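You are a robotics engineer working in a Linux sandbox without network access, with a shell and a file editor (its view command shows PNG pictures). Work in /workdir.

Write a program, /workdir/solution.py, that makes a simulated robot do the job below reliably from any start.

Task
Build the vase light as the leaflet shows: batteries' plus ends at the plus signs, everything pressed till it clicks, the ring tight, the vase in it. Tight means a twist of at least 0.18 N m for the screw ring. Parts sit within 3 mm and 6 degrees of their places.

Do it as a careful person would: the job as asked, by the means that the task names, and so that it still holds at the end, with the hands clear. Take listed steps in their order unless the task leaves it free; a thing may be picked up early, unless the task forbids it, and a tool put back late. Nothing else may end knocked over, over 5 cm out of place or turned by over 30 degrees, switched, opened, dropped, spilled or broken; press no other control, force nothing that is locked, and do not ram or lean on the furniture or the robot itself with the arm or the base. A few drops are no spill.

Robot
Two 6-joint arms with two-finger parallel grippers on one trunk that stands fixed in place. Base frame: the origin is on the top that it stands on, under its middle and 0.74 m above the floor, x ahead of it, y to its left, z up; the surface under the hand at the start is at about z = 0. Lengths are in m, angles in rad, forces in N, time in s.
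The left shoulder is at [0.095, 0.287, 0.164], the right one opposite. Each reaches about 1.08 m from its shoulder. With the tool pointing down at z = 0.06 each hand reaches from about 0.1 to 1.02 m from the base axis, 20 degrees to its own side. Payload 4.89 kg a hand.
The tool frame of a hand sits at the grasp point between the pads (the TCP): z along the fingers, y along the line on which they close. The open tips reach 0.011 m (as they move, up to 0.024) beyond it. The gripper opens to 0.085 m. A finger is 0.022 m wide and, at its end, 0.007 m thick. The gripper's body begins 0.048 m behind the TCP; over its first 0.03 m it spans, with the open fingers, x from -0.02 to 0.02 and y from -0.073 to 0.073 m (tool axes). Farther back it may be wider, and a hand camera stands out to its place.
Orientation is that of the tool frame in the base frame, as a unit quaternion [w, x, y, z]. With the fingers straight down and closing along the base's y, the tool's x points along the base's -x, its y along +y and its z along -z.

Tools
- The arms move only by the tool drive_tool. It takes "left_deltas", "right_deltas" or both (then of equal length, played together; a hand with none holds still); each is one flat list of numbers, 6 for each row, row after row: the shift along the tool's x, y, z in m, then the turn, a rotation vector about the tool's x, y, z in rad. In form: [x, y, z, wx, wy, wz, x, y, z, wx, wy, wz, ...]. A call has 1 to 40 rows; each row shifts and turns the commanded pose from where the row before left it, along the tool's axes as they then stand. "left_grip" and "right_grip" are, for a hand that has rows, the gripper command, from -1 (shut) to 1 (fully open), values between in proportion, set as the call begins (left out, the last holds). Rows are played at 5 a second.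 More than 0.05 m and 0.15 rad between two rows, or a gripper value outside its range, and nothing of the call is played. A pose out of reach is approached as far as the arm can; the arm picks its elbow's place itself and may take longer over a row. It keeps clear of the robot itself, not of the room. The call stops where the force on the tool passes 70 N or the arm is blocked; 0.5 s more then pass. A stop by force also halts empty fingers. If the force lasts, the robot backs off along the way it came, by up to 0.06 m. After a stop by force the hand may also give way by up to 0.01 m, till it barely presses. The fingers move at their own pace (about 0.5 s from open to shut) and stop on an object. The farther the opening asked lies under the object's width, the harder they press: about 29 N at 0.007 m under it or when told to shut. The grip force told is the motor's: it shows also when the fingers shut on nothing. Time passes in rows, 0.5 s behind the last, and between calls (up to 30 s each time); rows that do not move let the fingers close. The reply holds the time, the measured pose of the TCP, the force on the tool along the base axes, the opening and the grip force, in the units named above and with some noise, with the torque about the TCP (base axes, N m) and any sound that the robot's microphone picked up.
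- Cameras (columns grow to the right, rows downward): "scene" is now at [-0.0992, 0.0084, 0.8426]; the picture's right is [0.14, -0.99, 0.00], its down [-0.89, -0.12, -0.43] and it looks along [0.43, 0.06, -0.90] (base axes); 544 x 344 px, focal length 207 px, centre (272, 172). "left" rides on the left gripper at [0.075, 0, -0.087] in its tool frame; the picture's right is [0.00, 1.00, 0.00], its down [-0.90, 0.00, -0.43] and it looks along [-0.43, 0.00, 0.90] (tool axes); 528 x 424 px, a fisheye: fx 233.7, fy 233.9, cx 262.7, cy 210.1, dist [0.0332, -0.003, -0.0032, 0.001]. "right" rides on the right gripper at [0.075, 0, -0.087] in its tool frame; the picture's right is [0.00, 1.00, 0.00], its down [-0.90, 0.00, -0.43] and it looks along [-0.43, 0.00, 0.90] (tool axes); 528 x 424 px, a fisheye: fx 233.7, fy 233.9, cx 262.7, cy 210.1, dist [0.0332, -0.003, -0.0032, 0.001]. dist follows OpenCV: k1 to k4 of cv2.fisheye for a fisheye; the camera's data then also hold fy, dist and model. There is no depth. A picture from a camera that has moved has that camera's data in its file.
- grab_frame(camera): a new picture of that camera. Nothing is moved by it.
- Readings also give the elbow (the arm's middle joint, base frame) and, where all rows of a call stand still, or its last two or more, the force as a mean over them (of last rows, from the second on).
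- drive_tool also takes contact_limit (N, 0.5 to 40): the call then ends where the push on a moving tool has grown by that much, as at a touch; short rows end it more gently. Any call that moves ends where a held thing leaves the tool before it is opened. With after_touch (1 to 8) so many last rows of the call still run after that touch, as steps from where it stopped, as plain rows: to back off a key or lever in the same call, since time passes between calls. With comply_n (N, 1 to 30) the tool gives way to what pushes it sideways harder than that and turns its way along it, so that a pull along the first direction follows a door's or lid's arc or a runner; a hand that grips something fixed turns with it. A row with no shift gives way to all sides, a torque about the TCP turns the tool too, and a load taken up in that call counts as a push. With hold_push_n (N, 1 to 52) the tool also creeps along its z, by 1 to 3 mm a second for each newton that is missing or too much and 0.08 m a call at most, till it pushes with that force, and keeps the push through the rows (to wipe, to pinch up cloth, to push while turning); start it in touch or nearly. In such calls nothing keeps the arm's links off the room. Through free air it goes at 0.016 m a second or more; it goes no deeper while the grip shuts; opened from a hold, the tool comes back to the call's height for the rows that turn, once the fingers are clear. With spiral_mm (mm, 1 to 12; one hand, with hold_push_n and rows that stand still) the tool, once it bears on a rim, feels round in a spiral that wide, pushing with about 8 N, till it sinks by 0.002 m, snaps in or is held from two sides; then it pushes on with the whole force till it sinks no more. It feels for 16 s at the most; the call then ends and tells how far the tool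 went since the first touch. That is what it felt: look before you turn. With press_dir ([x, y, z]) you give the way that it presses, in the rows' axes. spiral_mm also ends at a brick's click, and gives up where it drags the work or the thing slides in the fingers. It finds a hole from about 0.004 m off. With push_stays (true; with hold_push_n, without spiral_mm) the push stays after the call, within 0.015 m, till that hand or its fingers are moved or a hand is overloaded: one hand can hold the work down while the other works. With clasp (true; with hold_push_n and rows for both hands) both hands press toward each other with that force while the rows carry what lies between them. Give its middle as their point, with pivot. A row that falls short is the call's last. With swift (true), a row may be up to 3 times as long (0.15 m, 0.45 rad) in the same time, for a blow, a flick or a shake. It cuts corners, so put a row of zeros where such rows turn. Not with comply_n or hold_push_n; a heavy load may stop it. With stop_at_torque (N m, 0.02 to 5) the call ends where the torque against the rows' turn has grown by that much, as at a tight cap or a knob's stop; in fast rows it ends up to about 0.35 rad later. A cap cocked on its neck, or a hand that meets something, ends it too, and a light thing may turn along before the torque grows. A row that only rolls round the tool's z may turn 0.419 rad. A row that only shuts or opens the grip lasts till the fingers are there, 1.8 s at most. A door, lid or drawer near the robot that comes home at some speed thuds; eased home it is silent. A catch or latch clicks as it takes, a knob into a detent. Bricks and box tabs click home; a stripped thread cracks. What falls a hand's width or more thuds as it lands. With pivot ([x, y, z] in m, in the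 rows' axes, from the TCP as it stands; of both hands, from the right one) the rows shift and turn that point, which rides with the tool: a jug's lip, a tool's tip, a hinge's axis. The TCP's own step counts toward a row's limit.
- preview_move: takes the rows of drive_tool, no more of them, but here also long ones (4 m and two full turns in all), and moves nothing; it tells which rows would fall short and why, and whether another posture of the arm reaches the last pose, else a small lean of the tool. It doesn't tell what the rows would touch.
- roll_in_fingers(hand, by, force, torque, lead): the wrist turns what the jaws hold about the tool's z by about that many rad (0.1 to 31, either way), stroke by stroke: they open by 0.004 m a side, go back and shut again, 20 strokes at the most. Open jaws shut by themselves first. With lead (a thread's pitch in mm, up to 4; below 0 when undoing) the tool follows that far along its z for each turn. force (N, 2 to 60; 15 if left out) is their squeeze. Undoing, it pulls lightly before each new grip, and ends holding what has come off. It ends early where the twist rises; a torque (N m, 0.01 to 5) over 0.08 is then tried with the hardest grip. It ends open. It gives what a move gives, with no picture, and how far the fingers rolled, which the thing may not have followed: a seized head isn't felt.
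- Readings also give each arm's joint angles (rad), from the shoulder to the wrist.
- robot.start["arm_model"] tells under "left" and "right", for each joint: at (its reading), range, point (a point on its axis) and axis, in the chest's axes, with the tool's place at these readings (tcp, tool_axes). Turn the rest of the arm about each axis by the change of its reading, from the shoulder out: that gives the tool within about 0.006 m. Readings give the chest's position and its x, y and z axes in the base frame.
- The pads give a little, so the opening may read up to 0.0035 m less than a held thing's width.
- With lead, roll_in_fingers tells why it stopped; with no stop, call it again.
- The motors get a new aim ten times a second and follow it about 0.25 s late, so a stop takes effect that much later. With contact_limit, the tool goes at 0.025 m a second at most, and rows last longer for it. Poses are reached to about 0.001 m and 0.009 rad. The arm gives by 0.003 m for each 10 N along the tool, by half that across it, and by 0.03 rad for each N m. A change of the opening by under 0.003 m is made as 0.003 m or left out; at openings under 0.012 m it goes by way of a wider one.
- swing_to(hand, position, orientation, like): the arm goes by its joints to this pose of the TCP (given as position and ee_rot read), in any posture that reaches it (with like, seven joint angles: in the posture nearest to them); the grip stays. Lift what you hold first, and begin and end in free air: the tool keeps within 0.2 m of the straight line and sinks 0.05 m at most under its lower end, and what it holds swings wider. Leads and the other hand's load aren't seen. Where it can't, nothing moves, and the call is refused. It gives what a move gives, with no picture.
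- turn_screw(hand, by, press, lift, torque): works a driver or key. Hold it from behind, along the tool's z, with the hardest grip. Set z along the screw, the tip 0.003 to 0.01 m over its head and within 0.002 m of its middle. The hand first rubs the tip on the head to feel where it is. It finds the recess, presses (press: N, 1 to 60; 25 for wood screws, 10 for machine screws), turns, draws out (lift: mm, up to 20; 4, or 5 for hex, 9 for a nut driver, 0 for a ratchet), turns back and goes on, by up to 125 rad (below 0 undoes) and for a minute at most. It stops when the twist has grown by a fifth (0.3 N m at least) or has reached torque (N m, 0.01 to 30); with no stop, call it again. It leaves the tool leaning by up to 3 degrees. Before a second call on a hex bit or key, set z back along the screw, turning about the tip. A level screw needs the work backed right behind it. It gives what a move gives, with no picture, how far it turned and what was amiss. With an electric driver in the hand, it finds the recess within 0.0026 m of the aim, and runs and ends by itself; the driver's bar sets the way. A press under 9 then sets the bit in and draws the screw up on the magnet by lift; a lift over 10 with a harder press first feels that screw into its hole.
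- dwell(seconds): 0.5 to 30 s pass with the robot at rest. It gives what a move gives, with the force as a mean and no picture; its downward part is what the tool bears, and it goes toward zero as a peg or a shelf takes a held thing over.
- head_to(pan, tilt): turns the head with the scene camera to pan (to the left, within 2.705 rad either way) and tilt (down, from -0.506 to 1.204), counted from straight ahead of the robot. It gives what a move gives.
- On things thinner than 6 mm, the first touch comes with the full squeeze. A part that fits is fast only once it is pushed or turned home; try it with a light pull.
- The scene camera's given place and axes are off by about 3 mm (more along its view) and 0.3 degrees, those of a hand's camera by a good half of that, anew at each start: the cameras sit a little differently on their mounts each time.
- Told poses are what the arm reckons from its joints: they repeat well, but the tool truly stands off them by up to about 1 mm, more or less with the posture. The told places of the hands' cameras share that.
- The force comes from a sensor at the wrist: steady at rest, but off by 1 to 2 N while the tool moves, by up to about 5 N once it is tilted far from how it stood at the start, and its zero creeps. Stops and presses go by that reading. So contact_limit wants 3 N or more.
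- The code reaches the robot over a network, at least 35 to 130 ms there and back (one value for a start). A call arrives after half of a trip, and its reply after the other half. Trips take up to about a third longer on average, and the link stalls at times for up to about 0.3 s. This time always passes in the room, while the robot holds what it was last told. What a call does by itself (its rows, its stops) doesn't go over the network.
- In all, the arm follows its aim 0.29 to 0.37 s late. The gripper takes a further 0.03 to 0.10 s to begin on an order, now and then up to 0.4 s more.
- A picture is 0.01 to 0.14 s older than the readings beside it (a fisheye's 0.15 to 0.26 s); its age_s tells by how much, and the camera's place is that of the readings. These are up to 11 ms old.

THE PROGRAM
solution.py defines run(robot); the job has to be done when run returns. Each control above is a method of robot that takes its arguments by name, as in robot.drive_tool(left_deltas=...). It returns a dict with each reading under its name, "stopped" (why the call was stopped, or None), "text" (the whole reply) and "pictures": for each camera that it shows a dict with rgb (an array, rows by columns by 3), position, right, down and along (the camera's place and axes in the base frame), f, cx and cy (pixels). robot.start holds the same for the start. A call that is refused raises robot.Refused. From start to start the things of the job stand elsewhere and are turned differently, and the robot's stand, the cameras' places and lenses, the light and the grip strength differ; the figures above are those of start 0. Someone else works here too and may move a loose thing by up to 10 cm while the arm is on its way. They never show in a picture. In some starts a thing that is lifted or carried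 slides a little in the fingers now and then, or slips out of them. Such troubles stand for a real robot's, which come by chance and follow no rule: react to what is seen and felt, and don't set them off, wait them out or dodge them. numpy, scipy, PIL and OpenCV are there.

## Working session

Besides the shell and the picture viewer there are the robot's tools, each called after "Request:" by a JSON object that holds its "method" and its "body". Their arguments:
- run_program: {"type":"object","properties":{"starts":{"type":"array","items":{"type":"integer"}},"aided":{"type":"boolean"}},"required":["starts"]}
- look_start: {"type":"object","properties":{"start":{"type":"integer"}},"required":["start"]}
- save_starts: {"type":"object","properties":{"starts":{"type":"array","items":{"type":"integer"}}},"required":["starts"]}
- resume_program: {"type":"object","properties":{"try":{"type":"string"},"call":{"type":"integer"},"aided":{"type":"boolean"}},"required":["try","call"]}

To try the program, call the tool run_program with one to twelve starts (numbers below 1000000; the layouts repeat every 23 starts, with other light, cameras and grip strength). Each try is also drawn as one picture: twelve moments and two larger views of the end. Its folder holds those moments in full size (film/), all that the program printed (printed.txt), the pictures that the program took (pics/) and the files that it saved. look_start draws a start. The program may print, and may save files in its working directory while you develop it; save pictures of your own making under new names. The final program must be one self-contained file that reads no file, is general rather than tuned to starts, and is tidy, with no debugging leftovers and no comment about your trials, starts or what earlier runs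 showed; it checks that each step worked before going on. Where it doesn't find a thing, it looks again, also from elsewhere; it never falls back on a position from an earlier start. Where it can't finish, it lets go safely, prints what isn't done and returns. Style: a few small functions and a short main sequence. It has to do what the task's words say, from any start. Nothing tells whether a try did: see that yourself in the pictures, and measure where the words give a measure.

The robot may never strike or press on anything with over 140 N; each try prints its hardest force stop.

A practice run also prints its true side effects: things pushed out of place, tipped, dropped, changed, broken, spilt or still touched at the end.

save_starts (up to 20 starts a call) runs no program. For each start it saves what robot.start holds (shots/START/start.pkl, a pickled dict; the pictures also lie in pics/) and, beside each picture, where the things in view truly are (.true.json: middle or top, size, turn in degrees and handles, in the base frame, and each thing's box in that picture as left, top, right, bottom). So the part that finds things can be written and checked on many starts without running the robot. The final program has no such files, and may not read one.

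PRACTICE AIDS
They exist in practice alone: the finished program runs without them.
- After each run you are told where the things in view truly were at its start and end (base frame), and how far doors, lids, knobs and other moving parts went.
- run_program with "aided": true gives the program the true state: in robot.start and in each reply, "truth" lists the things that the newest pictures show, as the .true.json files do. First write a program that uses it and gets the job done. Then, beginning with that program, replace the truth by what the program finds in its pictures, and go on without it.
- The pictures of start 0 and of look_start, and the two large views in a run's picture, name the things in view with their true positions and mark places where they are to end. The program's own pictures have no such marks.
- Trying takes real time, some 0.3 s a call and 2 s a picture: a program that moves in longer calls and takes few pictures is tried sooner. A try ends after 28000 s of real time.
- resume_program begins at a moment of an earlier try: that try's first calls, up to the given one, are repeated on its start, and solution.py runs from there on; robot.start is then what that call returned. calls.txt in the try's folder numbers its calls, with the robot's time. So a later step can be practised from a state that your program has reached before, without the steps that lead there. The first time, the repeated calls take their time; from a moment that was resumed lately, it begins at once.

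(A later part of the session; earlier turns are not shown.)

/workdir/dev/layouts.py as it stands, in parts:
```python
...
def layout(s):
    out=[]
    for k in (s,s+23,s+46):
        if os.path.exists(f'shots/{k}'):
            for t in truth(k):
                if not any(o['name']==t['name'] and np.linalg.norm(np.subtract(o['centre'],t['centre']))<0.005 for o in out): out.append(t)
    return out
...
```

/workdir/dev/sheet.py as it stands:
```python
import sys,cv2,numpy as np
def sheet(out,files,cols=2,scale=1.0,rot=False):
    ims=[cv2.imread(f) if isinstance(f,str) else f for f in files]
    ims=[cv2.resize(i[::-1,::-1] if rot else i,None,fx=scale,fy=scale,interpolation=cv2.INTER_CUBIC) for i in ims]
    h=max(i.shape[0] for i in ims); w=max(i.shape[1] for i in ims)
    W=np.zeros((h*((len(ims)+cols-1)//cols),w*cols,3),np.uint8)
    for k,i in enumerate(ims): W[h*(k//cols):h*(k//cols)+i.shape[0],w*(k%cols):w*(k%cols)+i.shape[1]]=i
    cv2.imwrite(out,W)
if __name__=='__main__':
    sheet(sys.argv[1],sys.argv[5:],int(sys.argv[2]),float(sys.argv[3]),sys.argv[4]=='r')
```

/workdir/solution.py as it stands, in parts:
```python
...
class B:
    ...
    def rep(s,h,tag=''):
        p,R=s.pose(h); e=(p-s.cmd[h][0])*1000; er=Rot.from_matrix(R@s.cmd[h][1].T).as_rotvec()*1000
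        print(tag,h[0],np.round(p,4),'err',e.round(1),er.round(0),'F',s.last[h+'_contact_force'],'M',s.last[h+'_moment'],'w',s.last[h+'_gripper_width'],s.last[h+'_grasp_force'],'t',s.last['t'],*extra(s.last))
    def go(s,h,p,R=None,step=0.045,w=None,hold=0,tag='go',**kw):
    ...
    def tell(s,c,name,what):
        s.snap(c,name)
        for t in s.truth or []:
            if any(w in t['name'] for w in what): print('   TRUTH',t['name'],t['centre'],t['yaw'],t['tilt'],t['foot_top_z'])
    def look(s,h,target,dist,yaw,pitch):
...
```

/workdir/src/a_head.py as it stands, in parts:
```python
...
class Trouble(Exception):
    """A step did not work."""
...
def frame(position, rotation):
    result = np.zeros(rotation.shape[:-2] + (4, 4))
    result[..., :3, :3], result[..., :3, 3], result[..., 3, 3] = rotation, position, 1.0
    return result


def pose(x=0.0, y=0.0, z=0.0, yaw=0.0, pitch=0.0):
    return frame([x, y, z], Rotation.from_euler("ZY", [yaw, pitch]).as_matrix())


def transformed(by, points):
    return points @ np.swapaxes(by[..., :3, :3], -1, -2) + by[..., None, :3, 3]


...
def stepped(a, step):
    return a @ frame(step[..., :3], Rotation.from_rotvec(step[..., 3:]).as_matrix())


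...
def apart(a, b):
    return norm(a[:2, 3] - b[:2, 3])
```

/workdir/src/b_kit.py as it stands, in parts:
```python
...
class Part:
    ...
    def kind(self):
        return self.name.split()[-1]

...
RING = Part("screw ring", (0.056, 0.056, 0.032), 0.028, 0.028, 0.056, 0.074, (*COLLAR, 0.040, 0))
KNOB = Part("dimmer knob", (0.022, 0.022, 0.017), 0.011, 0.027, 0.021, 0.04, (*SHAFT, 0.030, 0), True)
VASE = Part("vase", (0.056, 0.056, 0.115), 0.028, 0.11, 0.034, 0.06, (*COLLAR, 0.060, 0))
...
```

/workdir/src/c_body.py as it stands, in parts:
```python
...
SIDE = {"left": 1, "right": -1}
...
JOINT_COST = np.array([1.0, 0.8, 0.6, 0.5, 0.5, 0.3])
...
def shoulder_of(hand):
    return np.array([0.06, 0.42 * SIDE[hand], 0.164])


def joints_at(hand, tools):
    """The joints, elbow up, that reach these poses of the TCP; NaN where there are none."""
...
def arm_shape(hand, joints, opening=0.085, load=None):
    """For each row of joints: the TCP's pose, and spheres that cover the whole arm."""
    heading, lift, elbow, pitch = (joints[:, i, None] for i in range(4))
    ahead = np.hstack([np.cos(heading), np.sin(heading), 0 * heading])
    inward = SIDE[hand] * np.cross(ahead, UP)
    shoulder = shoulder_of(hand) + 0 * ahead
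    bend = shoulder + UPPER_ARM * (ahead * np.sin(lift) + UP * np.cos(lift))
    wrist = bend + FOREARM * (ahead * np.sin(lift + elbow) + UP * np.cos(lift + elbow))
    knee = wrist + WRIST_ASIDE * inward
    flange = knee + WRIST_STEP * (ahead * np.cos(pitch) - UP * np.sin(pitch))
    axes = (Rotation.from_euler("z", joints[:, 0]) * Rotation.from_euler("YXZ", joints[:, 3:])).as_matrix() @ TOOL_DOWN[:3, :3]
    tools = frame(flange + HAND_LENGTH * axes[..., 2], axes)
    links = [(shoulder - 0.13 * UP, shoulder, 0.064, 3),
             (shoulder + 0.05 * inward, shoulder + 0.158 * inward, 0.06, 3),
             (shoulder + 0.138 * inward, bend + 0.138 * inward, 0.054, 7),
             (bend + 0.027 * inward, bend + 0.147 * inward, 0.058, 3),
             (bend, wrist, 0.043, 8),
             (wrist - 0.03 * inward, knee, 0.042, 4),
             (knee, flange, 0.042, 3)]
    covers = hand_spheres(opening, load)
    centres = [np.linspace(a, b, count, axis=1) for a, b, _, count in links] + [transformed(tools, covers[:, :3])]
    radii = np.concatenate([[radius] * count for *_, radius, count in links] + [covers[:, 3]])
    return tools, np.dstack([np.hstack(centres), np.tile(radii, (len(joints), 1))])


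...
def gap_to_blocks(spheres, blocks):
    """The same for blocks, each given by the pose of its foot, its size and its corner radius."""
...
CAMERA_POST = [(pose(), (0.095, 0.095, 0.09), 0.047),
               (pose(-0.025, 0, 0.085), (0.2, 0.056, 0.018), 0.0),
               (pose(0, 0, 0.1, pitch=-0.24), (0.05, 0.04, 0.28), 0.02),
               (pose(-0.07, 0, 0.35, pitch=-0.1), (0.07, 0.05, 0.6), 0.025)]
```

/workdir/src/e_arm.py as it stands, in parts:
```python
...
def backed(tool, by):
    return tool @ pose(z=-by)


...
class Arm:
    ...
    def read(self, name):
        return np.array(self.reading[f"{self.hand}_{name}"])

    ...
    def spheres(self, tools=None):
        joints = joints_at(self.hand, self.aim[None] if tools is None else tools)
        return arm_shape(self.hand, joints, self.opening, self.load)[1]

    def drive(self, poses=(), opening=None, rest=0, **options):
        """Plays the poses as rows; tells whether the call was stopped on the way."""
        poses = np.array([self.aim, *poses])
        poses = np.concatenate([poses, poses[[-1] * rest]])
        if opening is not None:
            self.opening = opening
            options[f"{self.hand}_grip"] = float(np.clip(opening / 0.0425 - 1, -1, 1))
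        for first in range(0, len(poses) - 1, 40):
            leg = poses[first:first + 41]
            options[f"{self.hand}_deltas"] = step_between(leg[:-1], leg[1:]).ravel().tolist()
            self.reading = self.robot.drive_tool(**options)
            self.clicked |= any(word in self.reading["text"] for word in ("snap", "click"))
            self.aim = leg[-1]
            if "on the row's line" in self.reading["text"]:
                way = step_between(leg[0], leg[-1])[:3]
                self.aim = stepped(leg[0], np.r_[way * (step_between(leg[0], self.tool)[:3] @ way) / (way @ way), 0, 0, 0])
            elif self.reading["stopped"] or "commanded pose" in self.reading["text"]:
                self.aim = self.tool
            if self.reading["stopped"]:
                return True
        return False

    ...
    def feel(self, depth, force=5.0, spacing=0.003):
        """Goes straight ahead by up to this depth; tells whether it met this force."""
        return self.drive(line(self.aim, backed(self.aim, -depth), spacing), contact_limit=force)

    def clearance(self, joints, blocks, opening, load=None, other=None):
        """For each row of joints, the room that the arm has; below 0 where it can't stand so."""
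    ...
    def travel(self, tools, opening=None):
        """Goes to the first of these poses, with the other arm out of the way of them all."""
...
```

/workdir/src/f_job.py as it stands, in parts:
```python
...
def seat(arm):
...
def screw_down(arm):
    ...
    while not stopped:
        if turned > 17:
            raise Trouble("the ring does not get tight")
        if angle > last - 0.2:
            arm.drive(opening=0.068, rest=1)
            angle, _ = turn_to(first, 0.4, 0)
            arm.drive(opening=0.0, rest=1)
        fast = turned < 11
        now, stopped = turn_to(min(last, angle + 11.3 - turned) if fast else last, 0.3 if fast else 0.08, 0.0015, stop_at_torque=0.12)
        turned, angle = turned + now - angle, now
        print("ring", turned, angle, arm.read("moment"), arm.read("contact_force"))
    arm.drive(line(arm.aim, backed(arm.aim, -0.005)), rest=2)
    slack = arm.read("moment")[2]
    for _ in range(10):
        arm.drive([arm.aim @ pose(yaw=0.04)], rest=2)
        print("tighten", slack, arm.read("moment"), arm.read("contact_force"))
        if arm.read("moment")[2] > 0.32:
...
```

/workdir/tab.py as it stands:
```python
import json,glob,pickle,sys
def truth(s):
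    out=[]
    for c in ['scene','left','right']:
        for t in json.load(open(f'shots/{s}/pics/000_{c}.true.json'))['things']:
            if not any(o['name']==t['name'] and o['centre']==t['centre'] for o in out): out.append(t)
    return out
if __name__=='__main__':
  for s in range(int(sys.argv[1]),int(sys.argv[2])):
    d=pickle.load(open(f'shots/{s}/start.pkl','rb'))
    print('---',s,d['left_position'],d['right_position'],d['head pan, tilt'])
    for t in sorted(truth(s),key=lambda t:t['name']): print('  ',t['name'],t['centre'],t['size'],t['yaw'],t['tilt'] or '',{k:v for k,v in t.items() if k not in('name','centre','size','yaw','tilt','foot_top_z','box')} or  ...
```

```bash
cd /workdir; cat > src/d_see.py <<'E'

# ---------------------------------------------------------------------------- pictures

CELL = 0.005
TABLE_GRID = np.stack(np.meshgrid(np.arange(-0.5, 1.1, CELL), np.arange(-1.0, 1.3, CELL), [0.0], indexing="ij"), -1)[:, :, 0]


def blurred(image, sigma):
    return cv2.GaussianBlur(image.astype(np.float32), (0, 0), sigma)


class Picture:
    """One picture, with the camera's pose and a mask of the pixels that show neither robot nor lens rim."""

    def __init__(self, shot, spheres, mount=None):
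        self.shot = shot
        self.told = frame(shot["position"], Rotation.from_matrix(np.array([shot[k] for k in ("right", "down", "along")]).T).as_matrix())
        self.camera = self.told if mount is None else stepped(self.told, mount)
        self.rgb = blurred(shot["rgb"], 0.7)
        rows, columns = np.indices(self.rgb.shape[:2])
        self.open = np.uint8(np.hypot(columns - shot["cx"], rows - shot["cy"]) < (255 if "dist" in shot else np.inf))
        self.cover(spheres)
        red, green, blue = np.log(blurred(shot["rgb"], 1.0) + 4).transpose(2, 0, 1)
        self.colour = np.dstack([(red + green) / 2, red - green, green - blue])
        self.wood = self.find_wood()

    def pixels(self, points, camera=None):
        x, y, z = np.moveaxis(transformed(inv(self.camera if camera is None else camera), points), -1, 0)
        shot = self.shot
        if "dist" in shot:
            angle = np.minimum(np.arctan2(np.hypot(x, y), z), 1.7)
            scale = angle * np.polyval([*shot["dist"][::-1], 1], angle ** 2) / (np.hypot(x, y) + 1e-12)
        else:
            scale = 1 / np.maximum(z, 0.01)
        return np.stack([shot["cx"] + shot["f"] * x * scale, shot["cy"] + shot.get("fy", shot["f"]) * y * scale], -1)

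    def sample(self, image, points):
        """The image's values where these points (rows by columns by 3) appear; 0 outside of it."""
        return cv2.remap(image, self.pixels(points).astype(np.float32), None, cv2.INTER_LINEAR)

    def cover(self, spheres):
        angles = np.linspace(0, 2 * np.pi, 20)[:, None]
        for *centre, radius in spheres:
            sight = centre - self.camera[:3, 3]
            distance, radius = norm(sight), radius + 0.004
            if distance > 1.2 * radius and sight @ self.camera[:3, 2] > -0.2 * distance:
                across = np.linalg.svd(sight[None])[2][1:] * radius / np.sqrt(1 - (radius / distance) ** 2)
                outline = self.pixels(centre + np.cos(angles) * across[0] + np.sin(angles) * across[1])
                cv2.fillPoly(self.open, [outline.clip(-5000, 5000).astype(np.int32)], 0)

    def find_wood(self):
        """Turns self.colour into differences from the bare table nearby; gives the table's mask."""
        between_arms = self.sample(self.colour * self.open[..., None], TABLE_GRID[110:200, 100:380]).reshape(-1, 3)
        warm = between_arms[(between_arms[:, 1] > 0.03) & (between_arms[:, 2] > 0.15)]
        typical = np.median(warm[warm[:, 0] > np.percentile(warm[:, 0], 70) - 0.4], axis=0)
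        local = typical
        for spread in ([0.6, 0.1, 0.13], [0.35, 0.08, 0.11]):
            wood = (norm((self.colour - local) / spread, axis=2) < 1) * self.open
            small = cv2.resize(np.dstack([self.colour, self.open]) * wood[..., None], None, fx=0.125, fy=0.125, interpolation=cv2.INTER_AREA)
            small = blurred(small, 2.5) + 0.05 * blurred(small, 8) + 1e-4 * np.append(typical, 1)
            local = cv2.resize(small[..., :3] / small[..., 3:], wood.shape[::-1]).astype(np.float32)
        self.colour -= local
        return np.float32(norm(self.colour / spread, axis=2) < 1) * self.open


def find_table(picture):
    """The pose of the table's far left corner; x points away from the robot, y to the left."""
    wood = np.uint8(picture.sample(picture.wood, TABLE_GRID) > 0.5)
    wood = cv2.morphologyEx(cv2.medianBlur(wood, 3), cv2.MORPH_OPEN, np.ones((9, 9), np.uint8))
    _, labels, stats, _ = cv2.connectedComponentsWithStats(wood)
    points = TABLE_GRID[(stats[labels, cv2.CC_STAT_AREA] > 800) & (wood > 0)][::5, :2]
    yaws = np.radians(np.arange(-70, 70, 0.5))
    yaw = yaws[np.argmin([np.ptp(points @ [np.cos(yaw), np.sin(yaw)]) for yaw in yaws])]
    return pose(yaw=yaw) @ pose(*(points @ pose(yaw=yaw)[:2, :2]).max(0))

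E
cat > dev/lib.py <<'E'
import sys,pickle,glob,os
sys.path.insert(0,'/workdir/dev'); sys.path.insert(0,'/workdir')
exec(compile(''.join(open(f).read() for f in sorted(glob.glob('/workdir/src/*.py'))),'core','exec'))
from sheet import sheet
def load(f): return pickle.load(open(f,'rb'))
def gam(im,g=0.7): return (255*(np.clip(im,0,255)/255.)**g).astype(np.uint8)
def tool_of(d,h): return frame(d[h+'_position'],Rotation.from_quat(np.roll(d[h+'_ee_rot'],-1)).as_matrix())
def spheres_of(d): return np.vstack([arm_shape(h,joints_at(h,tool_of(d,h)[None]),d[h+'_gripper_width'])[1][0] for h in SIDE])
E
cat > dev/t.py <<'E'
from lib import *
import time
ims=[]
for s in range(60):
    d=load(f'shots/{s}/start.pkl'); t=time.time(); p=Picture(d['pictures']['scene'],spheres_of(d)); T=find_table(p); t=time.time()-t
    print(s,s%23,np.degrees(np.arctan2(T[1,0],T[0,0])).round(1),(-inv(T)[:2,3]).round(3),round(t,2))
    if s<12:
        im=gam(p.rgb).copy(); im[p.open==0]//=2; im[p.wood>0,2]=200
        cv2.polylines(im,[p.pixels(transformed(T,np.array([[0,-1.3,0],[0,0,0],[-.75,0,0]]))).astype(np.int32)],False,(255,0,0)); ims.append(im[:,:,::-1])
sheet('pics/a.png',ims,3)
E
python3 dev/t.py | sort -k2n
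```

```text
0 0 0.0 [0.77 0.69] 0.07
23 0 0.0 [0.795 0.695] 0.04
46 0 0.0 [0.785 0.695] 0.03
1 1 45.0 [0.537 0.332] 0.05
24 1 45.0 [0.537 0.23 ] 0.04
47 1 45.0 [0.53  0.325] 0.03
2 2 0.5 [0.774 0.586] 0.04
25 2 0.0 [0.785 0.59 ] 0.04
48 2 0.0 [0.785 0.585] 0.03
26 3 -45.0 [0.537 1.043] 0.04
3 3 -45.0 [0.52  1.039] 0.04
49 3 -45.0 [0.527 1.036] 0.03
27 4 0.5 [0.793 0.575] 0.04
4 4 0.0 [0.78 0.59] 0.04
50 4 0.0 [0.79  0.595] 0.04
28 5 0.0 [0.78 0.89] 0.04
5 5 0.0 [0.78  0.885] 0.04
51 5 0.5 [0.781 0.89 ] 0.04
29 6 0.0 [0.775 0.98 ] 0.03
52 6 0.0 [0.78  0.985] 0.04
6 6 0.0 [0.77  0.985] 0.05
30 7 -45.5 [0.539 1.054] 0.04
53 7 -44.5 [0.521 1.038] 0.03
7 7 -45.0 [0.527 1.047] 0.04
31 8 0.0 [0.78  0.535] 0.04
54 8 0.0 [0.78 0.54] 0.04
8 8 0.0 [0.78 0.54] 0.03
32 9 -45.0 [0.53  1.047] 0.04
55 9 -45.0 [0.53  1.029] 0.04
9 9 -45.0 [0.527 1.039] 0.03
10 10 -45.0 [0.52  1.039] 0.03
33 10 -45.0 [0.534 1.039] 0.03
56 10 -45.0 [0.52  1.022] 0.04
11 11 0.0 [0.78 0.49] 0.03
34 11 -0.5 [0.791 0.495] 0.03
57 11 0.0 [0.78  0.495] 0.04
12 12 45.0 [0.53  0.336] 0.03
35 12 45.0 [0.537 0.339] 0.04
58 12 45.0 [0.534 0.336] 0.03
13 13 -44.5 [0.542 1.04 ] 0.03
36 13 -45.0 [0.53  1.032] 0.03
59 13 -45.0 [0.527 1.039] 0.03
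14 14 -44.5 [0.524 1.035] 0.04
37 14 -45.0 [0.537 1.054] 0.03
15 15 -45.0 [0.53 1.05] 0.04
38 15 -45.5 [0.531 1.044] 0.03
16 16 -45.0 [0.534 1.036] 0.03
39 16 -45.0 [0.52  1.039] 0.03
17 17 -45.0 [0.53  1.039] 0.04
40 17 -45.0 [0.53  1.043] 0.03
18 18 -44.5 [0.536 1.04 ] 0.04
41 18 -45.0 [0.523 1.047] 0.03
19 19 0.0 [0.785 0.6  ] 0.04
42 19 0.0 [0.785 0.595] 0.04
20 20 -44.5 [0.528 1.04 ] 0.03
43 20 -45.0 [0.534 1.047] 0.04
21 21 0.0 [0.78 1.08] 0.04
44 21 0.5 [0.787 1.09 ] 0.04
22 22 0.0 [0.785 0.535] 0.04
45 22 0.0 [0.775 0.545] 0.03
```

View /workdir/pics/a.png

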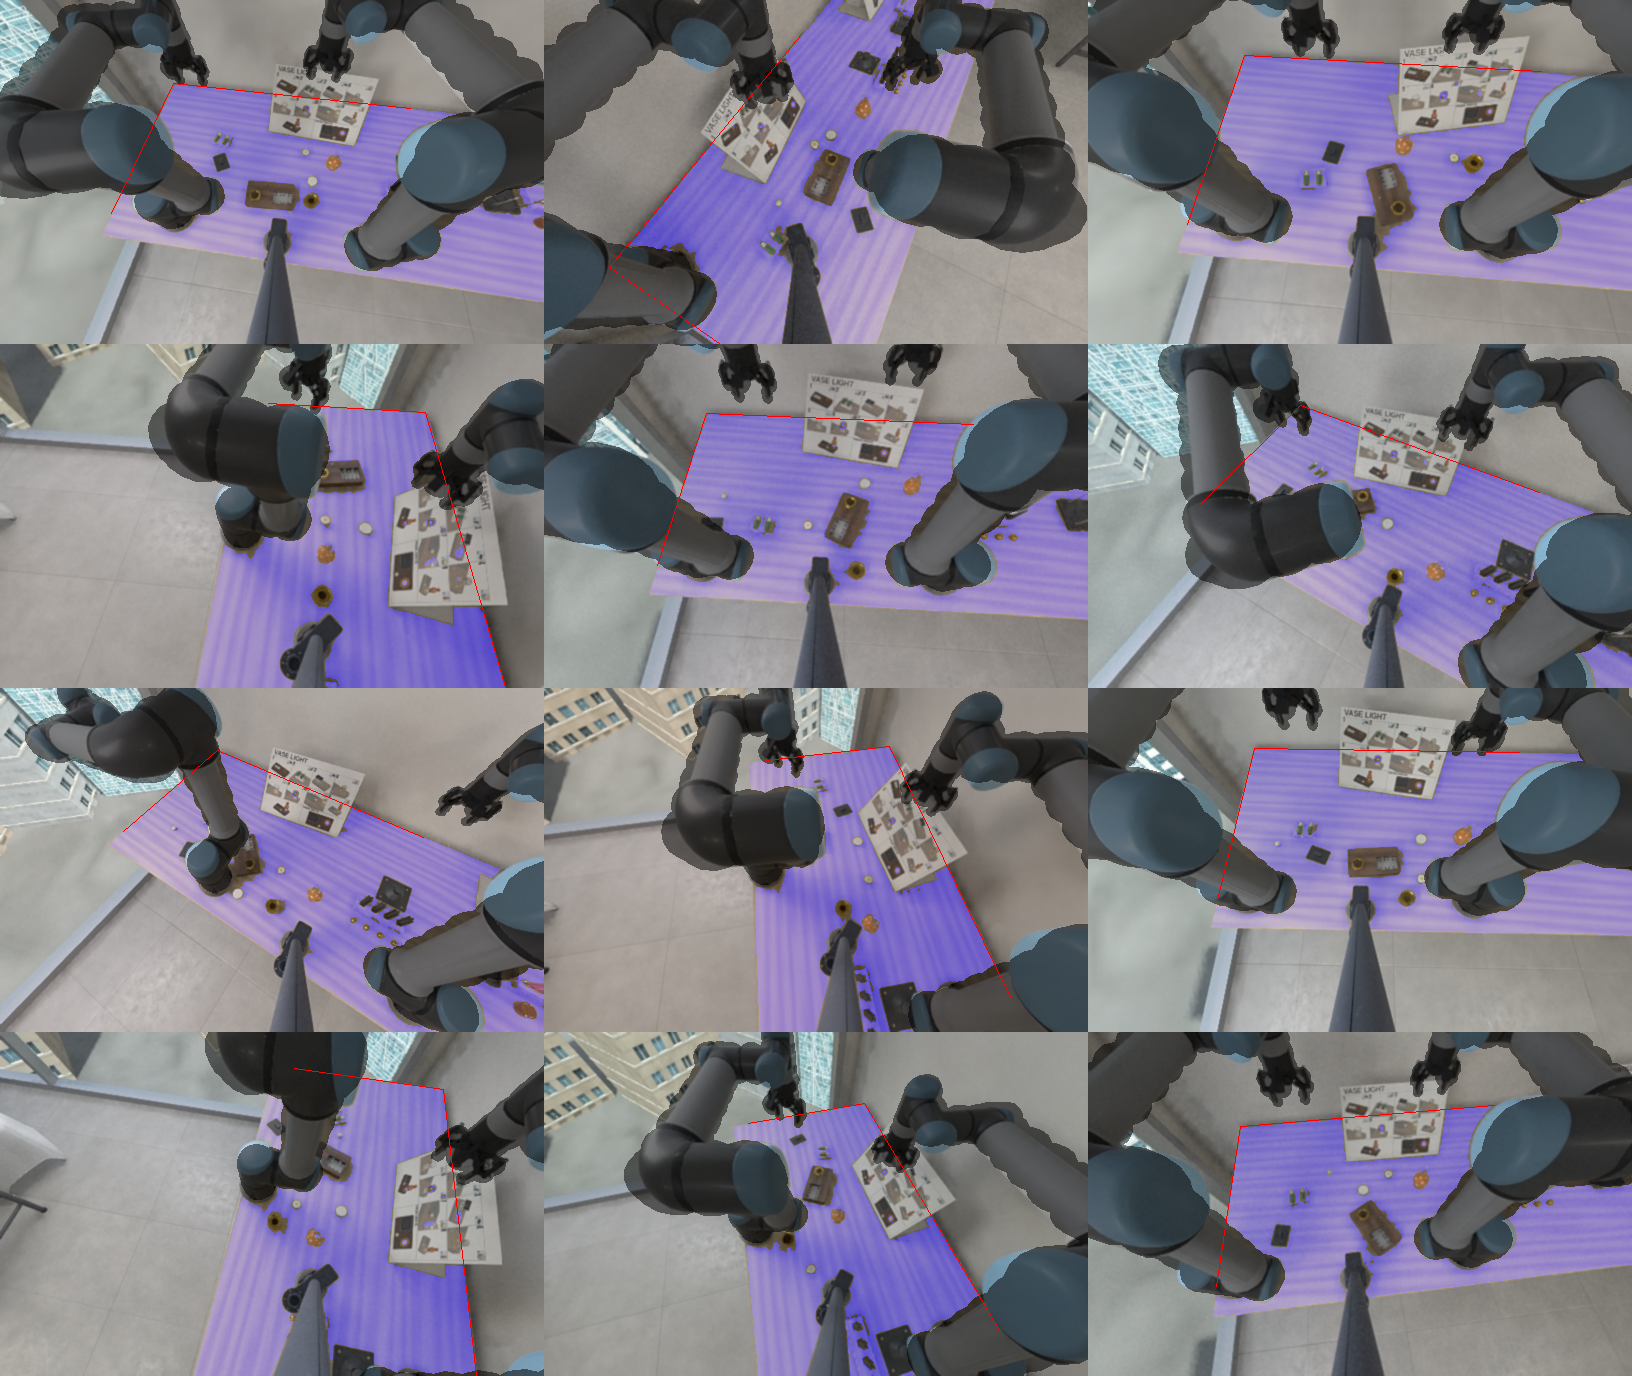

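```bash
cd /workdir; sed -i 's/(bend + 0.027 \* inward, bend + 0.147 \* inward, 0.058, 3)/(bend + 0.03 * inward, bend + 0.16 * inward, 0.06, 3)/' src/c_body.py
cat > src/d_z_room.py <<'E'

# ---------------------------------------------------------------------------- what stands where

class Room:
    def __init__(self, robot):
        self.robot = robot
        self.arms = []
        self.table = self.leaflet = None
        self.places = {}        # part: its pose, for those that stand somewhere known
        self.last_seen = {}
        self.fitted = []
        self.bare = np.zeros(TABLE_GRID.shape[:2], bool)

    def blocks(self, without=()):
        fixed = [(self.table @ pose(0.52, 0, -1), (1.0, 6.0, 3.0), 0.0),                  # the wall behind the table
                 (self.table @ pose(0, 0.8, -1), (6.0, 1.0, 3.0), 0.0),                   # the window beside it
                 (self.leaflet @ pose(pitch=0.52) @ pose(0.05), (0.1, 0.43, 0.31), 0.0)]
        things = [(place, part.size, part.corner) for part, place in self.places.items() if part not in without]
        return CAMERA_POST + fixed + things

    def is_bare(self, spot, part, margin):
        radius = np.hypot(*part.size[:2]) / 2 + margin
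        nearby = norm(TABLE_GRID - spot[:3, 3], axis=2) < radius
        ball = np.array([[[*spot[:2, 3], 0.01, radius]]])
        return nearby.any() and self.bare[nearby].mean() > 0.98 and gap_to_blocks(ball, self.blocks())[0] > 0

    def picture(self, arm=None):
        camera = arm.hand if arm else "scene"
        shot = self.robot.grab_frame(camera=camera)["pictures"][camera]
        picture = Picture(shot, np.vstack([a.spheres()[0] for a in self.arms]), arm.mount if arm else None)
        self.bare |= picture.sample(picture.wood, TABLE_GRID) > 0.9
        return picture

    def lost(self, part, tool):
        self.places.pop(part, None)
        self.last_seen[part] = tool

    def look_at(self, arms, point):
        """Takes a picture from high over this point, with the hand that gets there best."""
        options = []
        for arm in arms:
            tools = np.array([pose(*point[:2, 3], z) @ frame([0, 0, 0], self.table[:3, :3]) @ pose(x, y, yaw=yaw) @ TOOL_DOWN @ pose(-0.075)
                              for z in (0.3, 0.36) for x in (-0.06, 0, 0.06) for y in (-0.08, 0, 0.08) for yaw in (0, np.pi)])
            joints = joints_at(arm.hand, tools)
            room = arm.clearance(joints, self.blocks(), arm.opening, arm.load)
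            way = norm((np.nan_to_num(joints) - joints_at(arm.hand, arm.aim)) * JOINT_COST, axis=1)
            off = norm((tools @ pose(0.075))[:, :2, 3] - point[:2, 3], axis=1)
            merit = np.where(room > 0.015, -way - 10 * off, -np.inf)
            options.append((merit.max(), arm, tools[merit.argmax()]))
        merit, arm, tool = max(options, key=lambda option: option[0])
        if np.isfinite(merit):
            arm.travel([tool], None if arm.load else 0.085)
            self.notice(self.picture(arm))

    def viewpoints(self):
        return [self.leaflet @ pose(-ahead, left) for ahead, left in
                [(0.26, 0.36), (0.26, -0.08), (0.42, 0.14), (0.1, 0.2), (0.45, 0.5), (0.42, -0.25), (0.05, 0.55)]]

    def survey(self, arms):
        self.arms = arms
        scene = self.picture()
        self.table = find_table(scene)
        self.leaflet = self.find_leaflet(scene)
        for point in self.viewpoints()[:2]:
            self.look_at(arms, point)

    def search(self, arms, part):
        points = self.viewpoints()
        if part in self.last_seen:
            points.sort(key=lambda point: apart(point, self.last_seen[part]))
            points.insert(0, self.last_seen[part])
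        for point in points:
            if part not in self.places:
                self.look_at(arms, point)
        if part not in self.places:
            raise Trouble(f"the {part.name} is nowhere to be seen")
        return self.places[part]

    def calibrate(self, arm):
        plinth = self.places[PLINTH]
        tools = np.array([plinth @ pose(x, y, z, yaw) @ TOOL_DOWN @ pose(-0.04) for z in (0.13,) for x in (-0.04, 0, 0.04) for y in (-0.04, 0, 0.04)
                          for yaw in np.arange(24) * np.pi / 12])
        joints = joints_at(arm.hand, tools)
        fine = arm.clearance(joints, self.blocks(), 0.085) > 0.01
        off = norm((tools @ pose(0.04))[:, :2, 3] - plinth[:2, 3], axis=1)
        for roll, rise in ((-1.3, 0.05), (0, 0.12), (1.3, 0.03)):
            best = np.argmax(np.where(fine, -abs(joints[:, 5] - roll) - 5 * off, -np.inf))
            arm.travel([backed(tools[best], rise)], 0.085)
            self.picture(arm)
        arm.mount = np.zeros(6)

E
cat > dev/aided.py <<'E'

# ---- practice only: the eyes are fed with the truth
def true_pose(t):
    k=t['name'].split()[-1]; yaw=np.radians(t['yaw'])+(np.pi/2 if k=='battery' else 0)
    return pose(*t['centre'][:2],t['centre'][2]-0.007 if k=='battery' else max(0,t['foot_top_z'][0]),yaw)
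def _notice(self,picture):
    seen=[]
    for t in self.robot.truth:
        P=true_pose(t); k=t['name'].split()[-1]
        if 'holder' in t['name'] or t['name'].startswith(('corner','dome')): continue
        parts=[p for p in STEPS+[PLINTH] if p.kind==k and p not in self.fitted and p not in seen and not any(a.load==p for a in self.arms)]
        if k=='battery':
            if P[2,3]>0.0105: continue
            parts.sort(key=lambda p: apart(self.places[p],P) if p in self.places else 0.03)
        if parts and P[2,3]<0.02: self.places[parts[0]]=P; seen.append(parts[0])
    return seen
def _locate(self,arm,part):
    if part in self.notice(self.picture(arm)): return True
    print('not seen',part.name); self.lost(part,self.places[part]); return False
def _leaflet(self,scene):
    t=[t for t in self.robot.truth+(self.robot.start.get('truth') or []) if t['name']=='leaflet']
    if not t: return pose(.515,.36 if self.table[1,3]<1.04 else .38)
    return pose(*t[0]['centre'][:2],0,np.radians(t[0]['yaw']+90))@pose(-.0965)
Room.notice=_notice; Room.locate=_locate; Room.find_leaflet=_leaflet
E
cat > dev/hook.py <<'E'

# ---- practice only: a log of all calls and the pictures with their truth
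import pickle as _pk, sys as _sys, time as _time
class _Spy:
    def __init__(s,r): s._r=r; s.start=r.start; s.Refused=r.Refused; s.truth=r.start.get('truth') or []; s.n=0; s.last={k:v for k,v in r.start.items() if k!='pictures'}; s.seen={}
    def __getattr__(s,name):
        def call(**kw):
            f=_sys._getframe(1); who=[]; room=None; part=None
            while f and len(who)<9:
                who.append(f.f_code.co_name); o=f.f_locals.get('self')
                if isinstance(o,Room): room=o
                if part is None and isinstance(f.f_locals.get('part'),Part): part=f.f_locals['part'].name
                f=f.f_back
            who=[w for w in who if w not in('drive','follow','run_route','picture','_core_run','run','fit','<module>','_locate')][:3]
            r=getattr(s._r,name)(**kw); s.n+=1
            if name=='grab_frame':
                s.truth=r.get('truth') or []; c=kw['camera']
                _pk.dump(dict(pic=r['pictures'][c],truth=s.truth,pose=s.last,who=who,part=part,camera=c,n=s.n,
                    arms={a.hand:dict(aim=a.aim,opening=a.opening,load=a.load and a.load.name,held=a.held,mount=a.mount) for a in room.arms},table=room.table,leaflet=room.leaflet,
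                    places={p.name:v for p,v in room.places.items()},fitted=[p.name for p in room.fitted]),open(f'p{s.n:03d}.pkl','wb'))
                print(f'#{s.n} pic {c} {part} {who}')
                for t in s.truth:
                    k=t['name']; cur=(t['centre'],t['yaw'],t['tilt'])
                    if k!='battery' and k in s.seen and k.split()[-1] in [p.kind for p in STEPS+[PLINTH]] and norm(np.subtract(cur[0],s.seen[k][0]))>0.0025 and not any(a.load and a.load.kind==k.split()[-1] for a in room.arms): print('      moved',k,s.seen[k],'->',cur)
                    s.seen[k]=cur
                    for a in room.arms:
                        if a.load and a.load.kind==k.split()[-1] and norm(np.subtract(t['centre'],a.tool[:3,3]))<0.08:
                            print('      in hand',k,(transformed(inv(a.tool),np.array([t['centre']]))[0]*1000).round(1),'tilt',t['tilt'],'size',t['size'],t['foot_top_z'])
            else:
                s.last={k:v for k,v in r.items() if k!='pictures'}; h='left' if 'left_deltas' in kw else 'right'
                ex=[l for l in r['text'].split('\n') if not l.startswith(('t:','left_','right_','chest','head','left joints','right joints'))]
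                print(f"#{s.n} t{r['t']:.0f} {h[0]} {'<'.join(who)} n{len(kw.get(h+'_deltas',[]))//6}",r[h+'_position'],'F',r[h+'_contact_force'],'w',r[h+'_gripper_width'],r[h+'_grasp_force'],*[e[:150] for e in ex])
            return r
        return call
_core_run=run
def run(robot):
    t=_time.process_time(); _core_run(_Spy(robot)); print('cpu',round(_time.process_time()-t,1))
E
cat > dev/build.sh <<'E'
#!/bin/bash
# build.sh [aided|spy|final]
cd /workdir; cat src/*.py > solution.py
[ "$1" = aided ] && cat dev/aided.py >> solution.py
[ "$1" != final ] && cat dev/hook.py >> solution.py
python3 -c "import ast;ast.parse(open('solution.py').read())"; wc -l solution.py
E
chmod +x dev/build.sh
cat > dev/fake.py <<'E'
from lib import *
import lib,time,io,contextlib
from layouts import layout
exec(open('/workdir/dev/aided.py').read(),lib.__dict__)
class Fake:
    class Refused(Exception): pass
    def __init__(s,k):
        s.start=load(f'shots/{k}/start.pkl'); s.truth=[dict(t) for t in layout(k%23)]; s.T={h:tool_of(s.start,h) for h in SIDE}; s.w={h:.085 for h in SIDE}; s.t=0; s.held={}; s.n=0; s.pics=0; s.log=[]
        if not any(t['name']=='dimmer knob' for t in s.truth): s.truth.append(dict(name='dimmer knob',centre=[.2,.25,.009],yaw=0,foot_top_z=[0,.017]))
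    def reply(s,stopped=None,text=''):
        r=dict(stopped=stopped,text=text,t=s.t)
        for h in SIDE:
            r[h+'_position']=s.T[h][:3,3]; r[h+'_ee_rot']=np.roll(Rotation.from_matrix(s.T[h][:3,:3]).as_quat(),1); r[h+'_gripper_width']=s.w[h]; r[h+'_moment']=[0,0,.4]; r[h+'_contact_force']=[0,0,0]
        return r
    def grab_frame(s,camera): s.pics+=1; return dict(pictures={camera:s.start['pictures']['scene']})
    def drive_tool(s,**kw):
        h='left' if 'left_deltas' in kw else 'right'; rows=np.reshape(kw[h+'_deltas'],(-1,6)); assert len(rows)<=40; s.n+=1; s.t+=len(rows)*.2+.6
        assert norm(rows[:,:3],axis=1).max()<=.05 and (norm(rows[:,3:],axis=1).max()<=.15 or (abs(rows[:,3:5]).max()<1e-6 and abs(rows[:,5]).max()<.419)),rows
        if h+'_grip' in kw:
            w=(kw[h+'_grip']+1)*.0425; s.w[h]=w
            if w==0:
                t=min([t for t in s.truth if t['name'].split()[-1] in [p.kind for p in STEPS+[PLINTH]]],key=lambda t:norm(lib.true_pose(t)[:2,3]+(lib.true_pose(t)[:2,:2]@COLLAR if 'plinth' in t['name'] else 0)-s.T[h][:2,3])+(.002 if t['foot_top_z'][0]>.02 and 'ring' not in t['name'] or 'plinth' in t['name'] else 0))
                p=[p for p in STEPS+[PLINTH] if p.kind==t['name'].split()[-1]][0]; s.w[h]=p.grip_width or .044; s.held[h]=(t,inv(s.T[h])@lib.true_pose(t),p)
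                if s.T[h][2,2]>-.99 and p==COVER and abs(s.held[h][1][1,0])>.7: s.w[h]=.03
                if not s.log or s.log[-1]!=h[0]+':'+p.kind[:3]: s.log.append(h[0]+':'+p.kind[:3]+('' if s.T[h][2,2]<-.99 else '/%.1f'%np.arccos(-s.T[h][2,2])))
            else: s.held.pop(h,None)
        stop=None; text='snap'
        for r in rows:
            N=stepped(s.T[h],r)
            if 'contact_limit' in kw and h in s.held:
                t,rel,p=s.held[h]; P=N@rel; pl=[lib.true_pose(t) for t in s.truth if 'plinth' in t['name']][0]
                if P[2,3]<(p.seat[2] if p.seat and apart(P,pl)<.09 else 0)-.0005: stop='force'; text+=" on the row's line"; break
            if 'stop_at_torque' in kw:
                s.ring=getattr(s,'ring',0)+r[5]
                if s.ring>12.55: stop='torque'; break
            s.T[h]=N
        if h in s.held:
            t,rel,p=s.held[h]; P=s.T[h]@rel; t['centre']=[*P[:2,3],P[2,3]+.007]; t['foot_top_z']=[P[2,3],0]; t['yaw']=np.degrees(np.arctan2(P[1,0],P[0,0]))-(90 if p.kind=='battery' else 0)
        return s.reply(stop,text)
lib.Room.is_bare=lambda self,spot,part,margin:(lambda r,l: -.85+r<l[0]<-r and l[1]<-r and gap_to_blocks(np.array([[[*spot[:2,3],.01,r]]]),self.blocks())[0]>0 and min(norm(spot[:2,3]-shoulder_of(h)[:2]) for h in SIDE)>.08+r)(np.hypot(*part.size[:2])/2+margin,(inv(self.table)@spot)[:2,3])
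for k in (map(int,sys.argv[1:]) if len(sys.argv)>1 else range(23)):
    f=Fake(k); t=time.time(); out=io.StringIO()
    with contextlib.redirect_stdout(out): lib.run(f)
    print(k,'cpu %.0f'%(time.time()-t),'t %.0f'%f.t,'calls',f.n,'pics',f.pics,*f.log,[l for l in out.getvalue().split('\n') if ':' in l],flush=True)
E
OMP_NUM_THREADS=1 python3 dev/fake.py
```

```text
0 cpu 3 t 281 calls 135 pics 49 l:bat l:cov l:puc l:cap l:rin r:kno r:vas []
1 cpu 4 t 305 calls 146 pics 51 l:bat l:cov l:puc l:cap l:rin/0.2 r:rin r:kno r:vas []
2 cpu 0 t 22 calls 20 pics 3 ['first battery: shift not written', 'first battery: shift not written', 'first battery: shift not written', 'first battery: shift not written', 'Not done: the first battery is not in its place']
3 cpu 2 t 266 calls 131 pics 46 l:bat l:cov l:puc l:cap l:rin l:kno l:vas []
4 cpu 1 t 88 calls 52 pics 16 r:bat ['battery cover: no hand gets at the battery cover', 'battery cover: no hand gets at the battery cover', 'battery cover: no hand gets at the battery cover', 'battery cover: no hand gets at the battery cover', 'Not done: the battery cover is not in its place']
5 cpu 4 t 266 calls 133 pics 49 l:bat l:cov r:puc r:cap r:rin l:kno l:vas []
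6 cpu 1 t 68 calls 39 pics 11 l:bat ['second battery: shift not written', 'second battery: shift not written', 'second battery: shift not written', 'second battery: shift not written', 'Not done: the second battery is not in its place']
7 cpu 0 t 25 calls 21 pics 3 ['first battery: shift not written', 'first battery: shift not written', 'first battery: shift not written', 'first battery: shift not written', 'Not done: the first battery is not in its place']
8 cpu 3 t 276 calls 133 pics 49 l:bat l:cov l:puc l:cap l:rin r:kno r:vas []
9 cpu 3 t 151 calls 80 pics 25 l:bat l:cov ['lamp puck: the right arm finds no free way', 'lamp puck: the right arm finds no free way', 'lamp puck: the right arm finds no free way', 'lamp puck: the right arm finds no free way', 'Not done: the lamp puck is not in its place']
10 cpu 3 t 289 calls 136 pics 49 l:bat l:cov l:puc r:cap r:rin l:kno l:vas []
11 cpu 4 t 311 calls 148 pics 51 r:bat r:cov r:puc r:cap l:rin/0.2 r:rin l:kno l:vas []
12 cpu 0 t 23 calls 20 pics 3 ['first battery: shift not written', 'first battery: shift not written', 'first battery: shift not written', 'first battery: shift not written', 'Not done: the first battery is not in its place']
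13 cpu 3 t 260 calls 134 pics 49 l:bat l:cov r:puc r:cap r:rin l:kno l:vas []
14 cpu 7 t 284 calls 137 pics 49 l:bat r:cov r:puc r:cap r:rin l:kno l:vas []
15 cpu 7 t 306 calls 144 pics 49 l:bat l:cov l:puc l:cap r:rin l:kno l:vas ['screw ring: the right arm finds no free way']
16 cpu 2 t 263 calls 134 pics 49 l:bat l:cov l:puc l:cap r:rin r:kno r:vas []
17 cpu 32 t 257 calls 137 pics 38 l:bat l:cov l:puc l:cap l:rin l:kno ['dimmer knob: the right arm finds no free way', 'dimmer knob: the right arm finds no free way', 'dimmer knob: the right arm finds no free way', 'dimmer knob: the right arm finds no free way', 'Not done: the dimmer knob is not in its place']
18 cpu 17 t 322 calls 152 pics 51 l:bat l:cov l:puc l:cap r:rin l:kno r:kno r:vas []
19 cpu 3 t 285 calls 134 pics 49 l:bat r:cov r:puc r:cap l:rin r:kno r:vas []
20 cpu 3 t 283 calls 136 pics 49 l:bat l:cov l:puc l:cap r:rin l:kno l:vas []
21 cpu 12 t 27 calls 22 pics 3 ['first battery: the left arm finds no free way', 'first battery: the left arm finds no free way', 'first battery: the left arm finds no free way', 'first battery: the left arm finds no free way', 'Not done: the first battery is not in its place']
22 cpu 13 t 302 calls 165 pics 49 l:bat r:cov r:puc r:cap l:rin l:kno l:vas ['screw ring: the left arm finds no free way', 'screw ring: the left arm finds no free way', 'screw ring: the left arm finds no free way']
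```

```bash
cd /workdir; dev/build.sh aided
```

```text
844 solution.py
```

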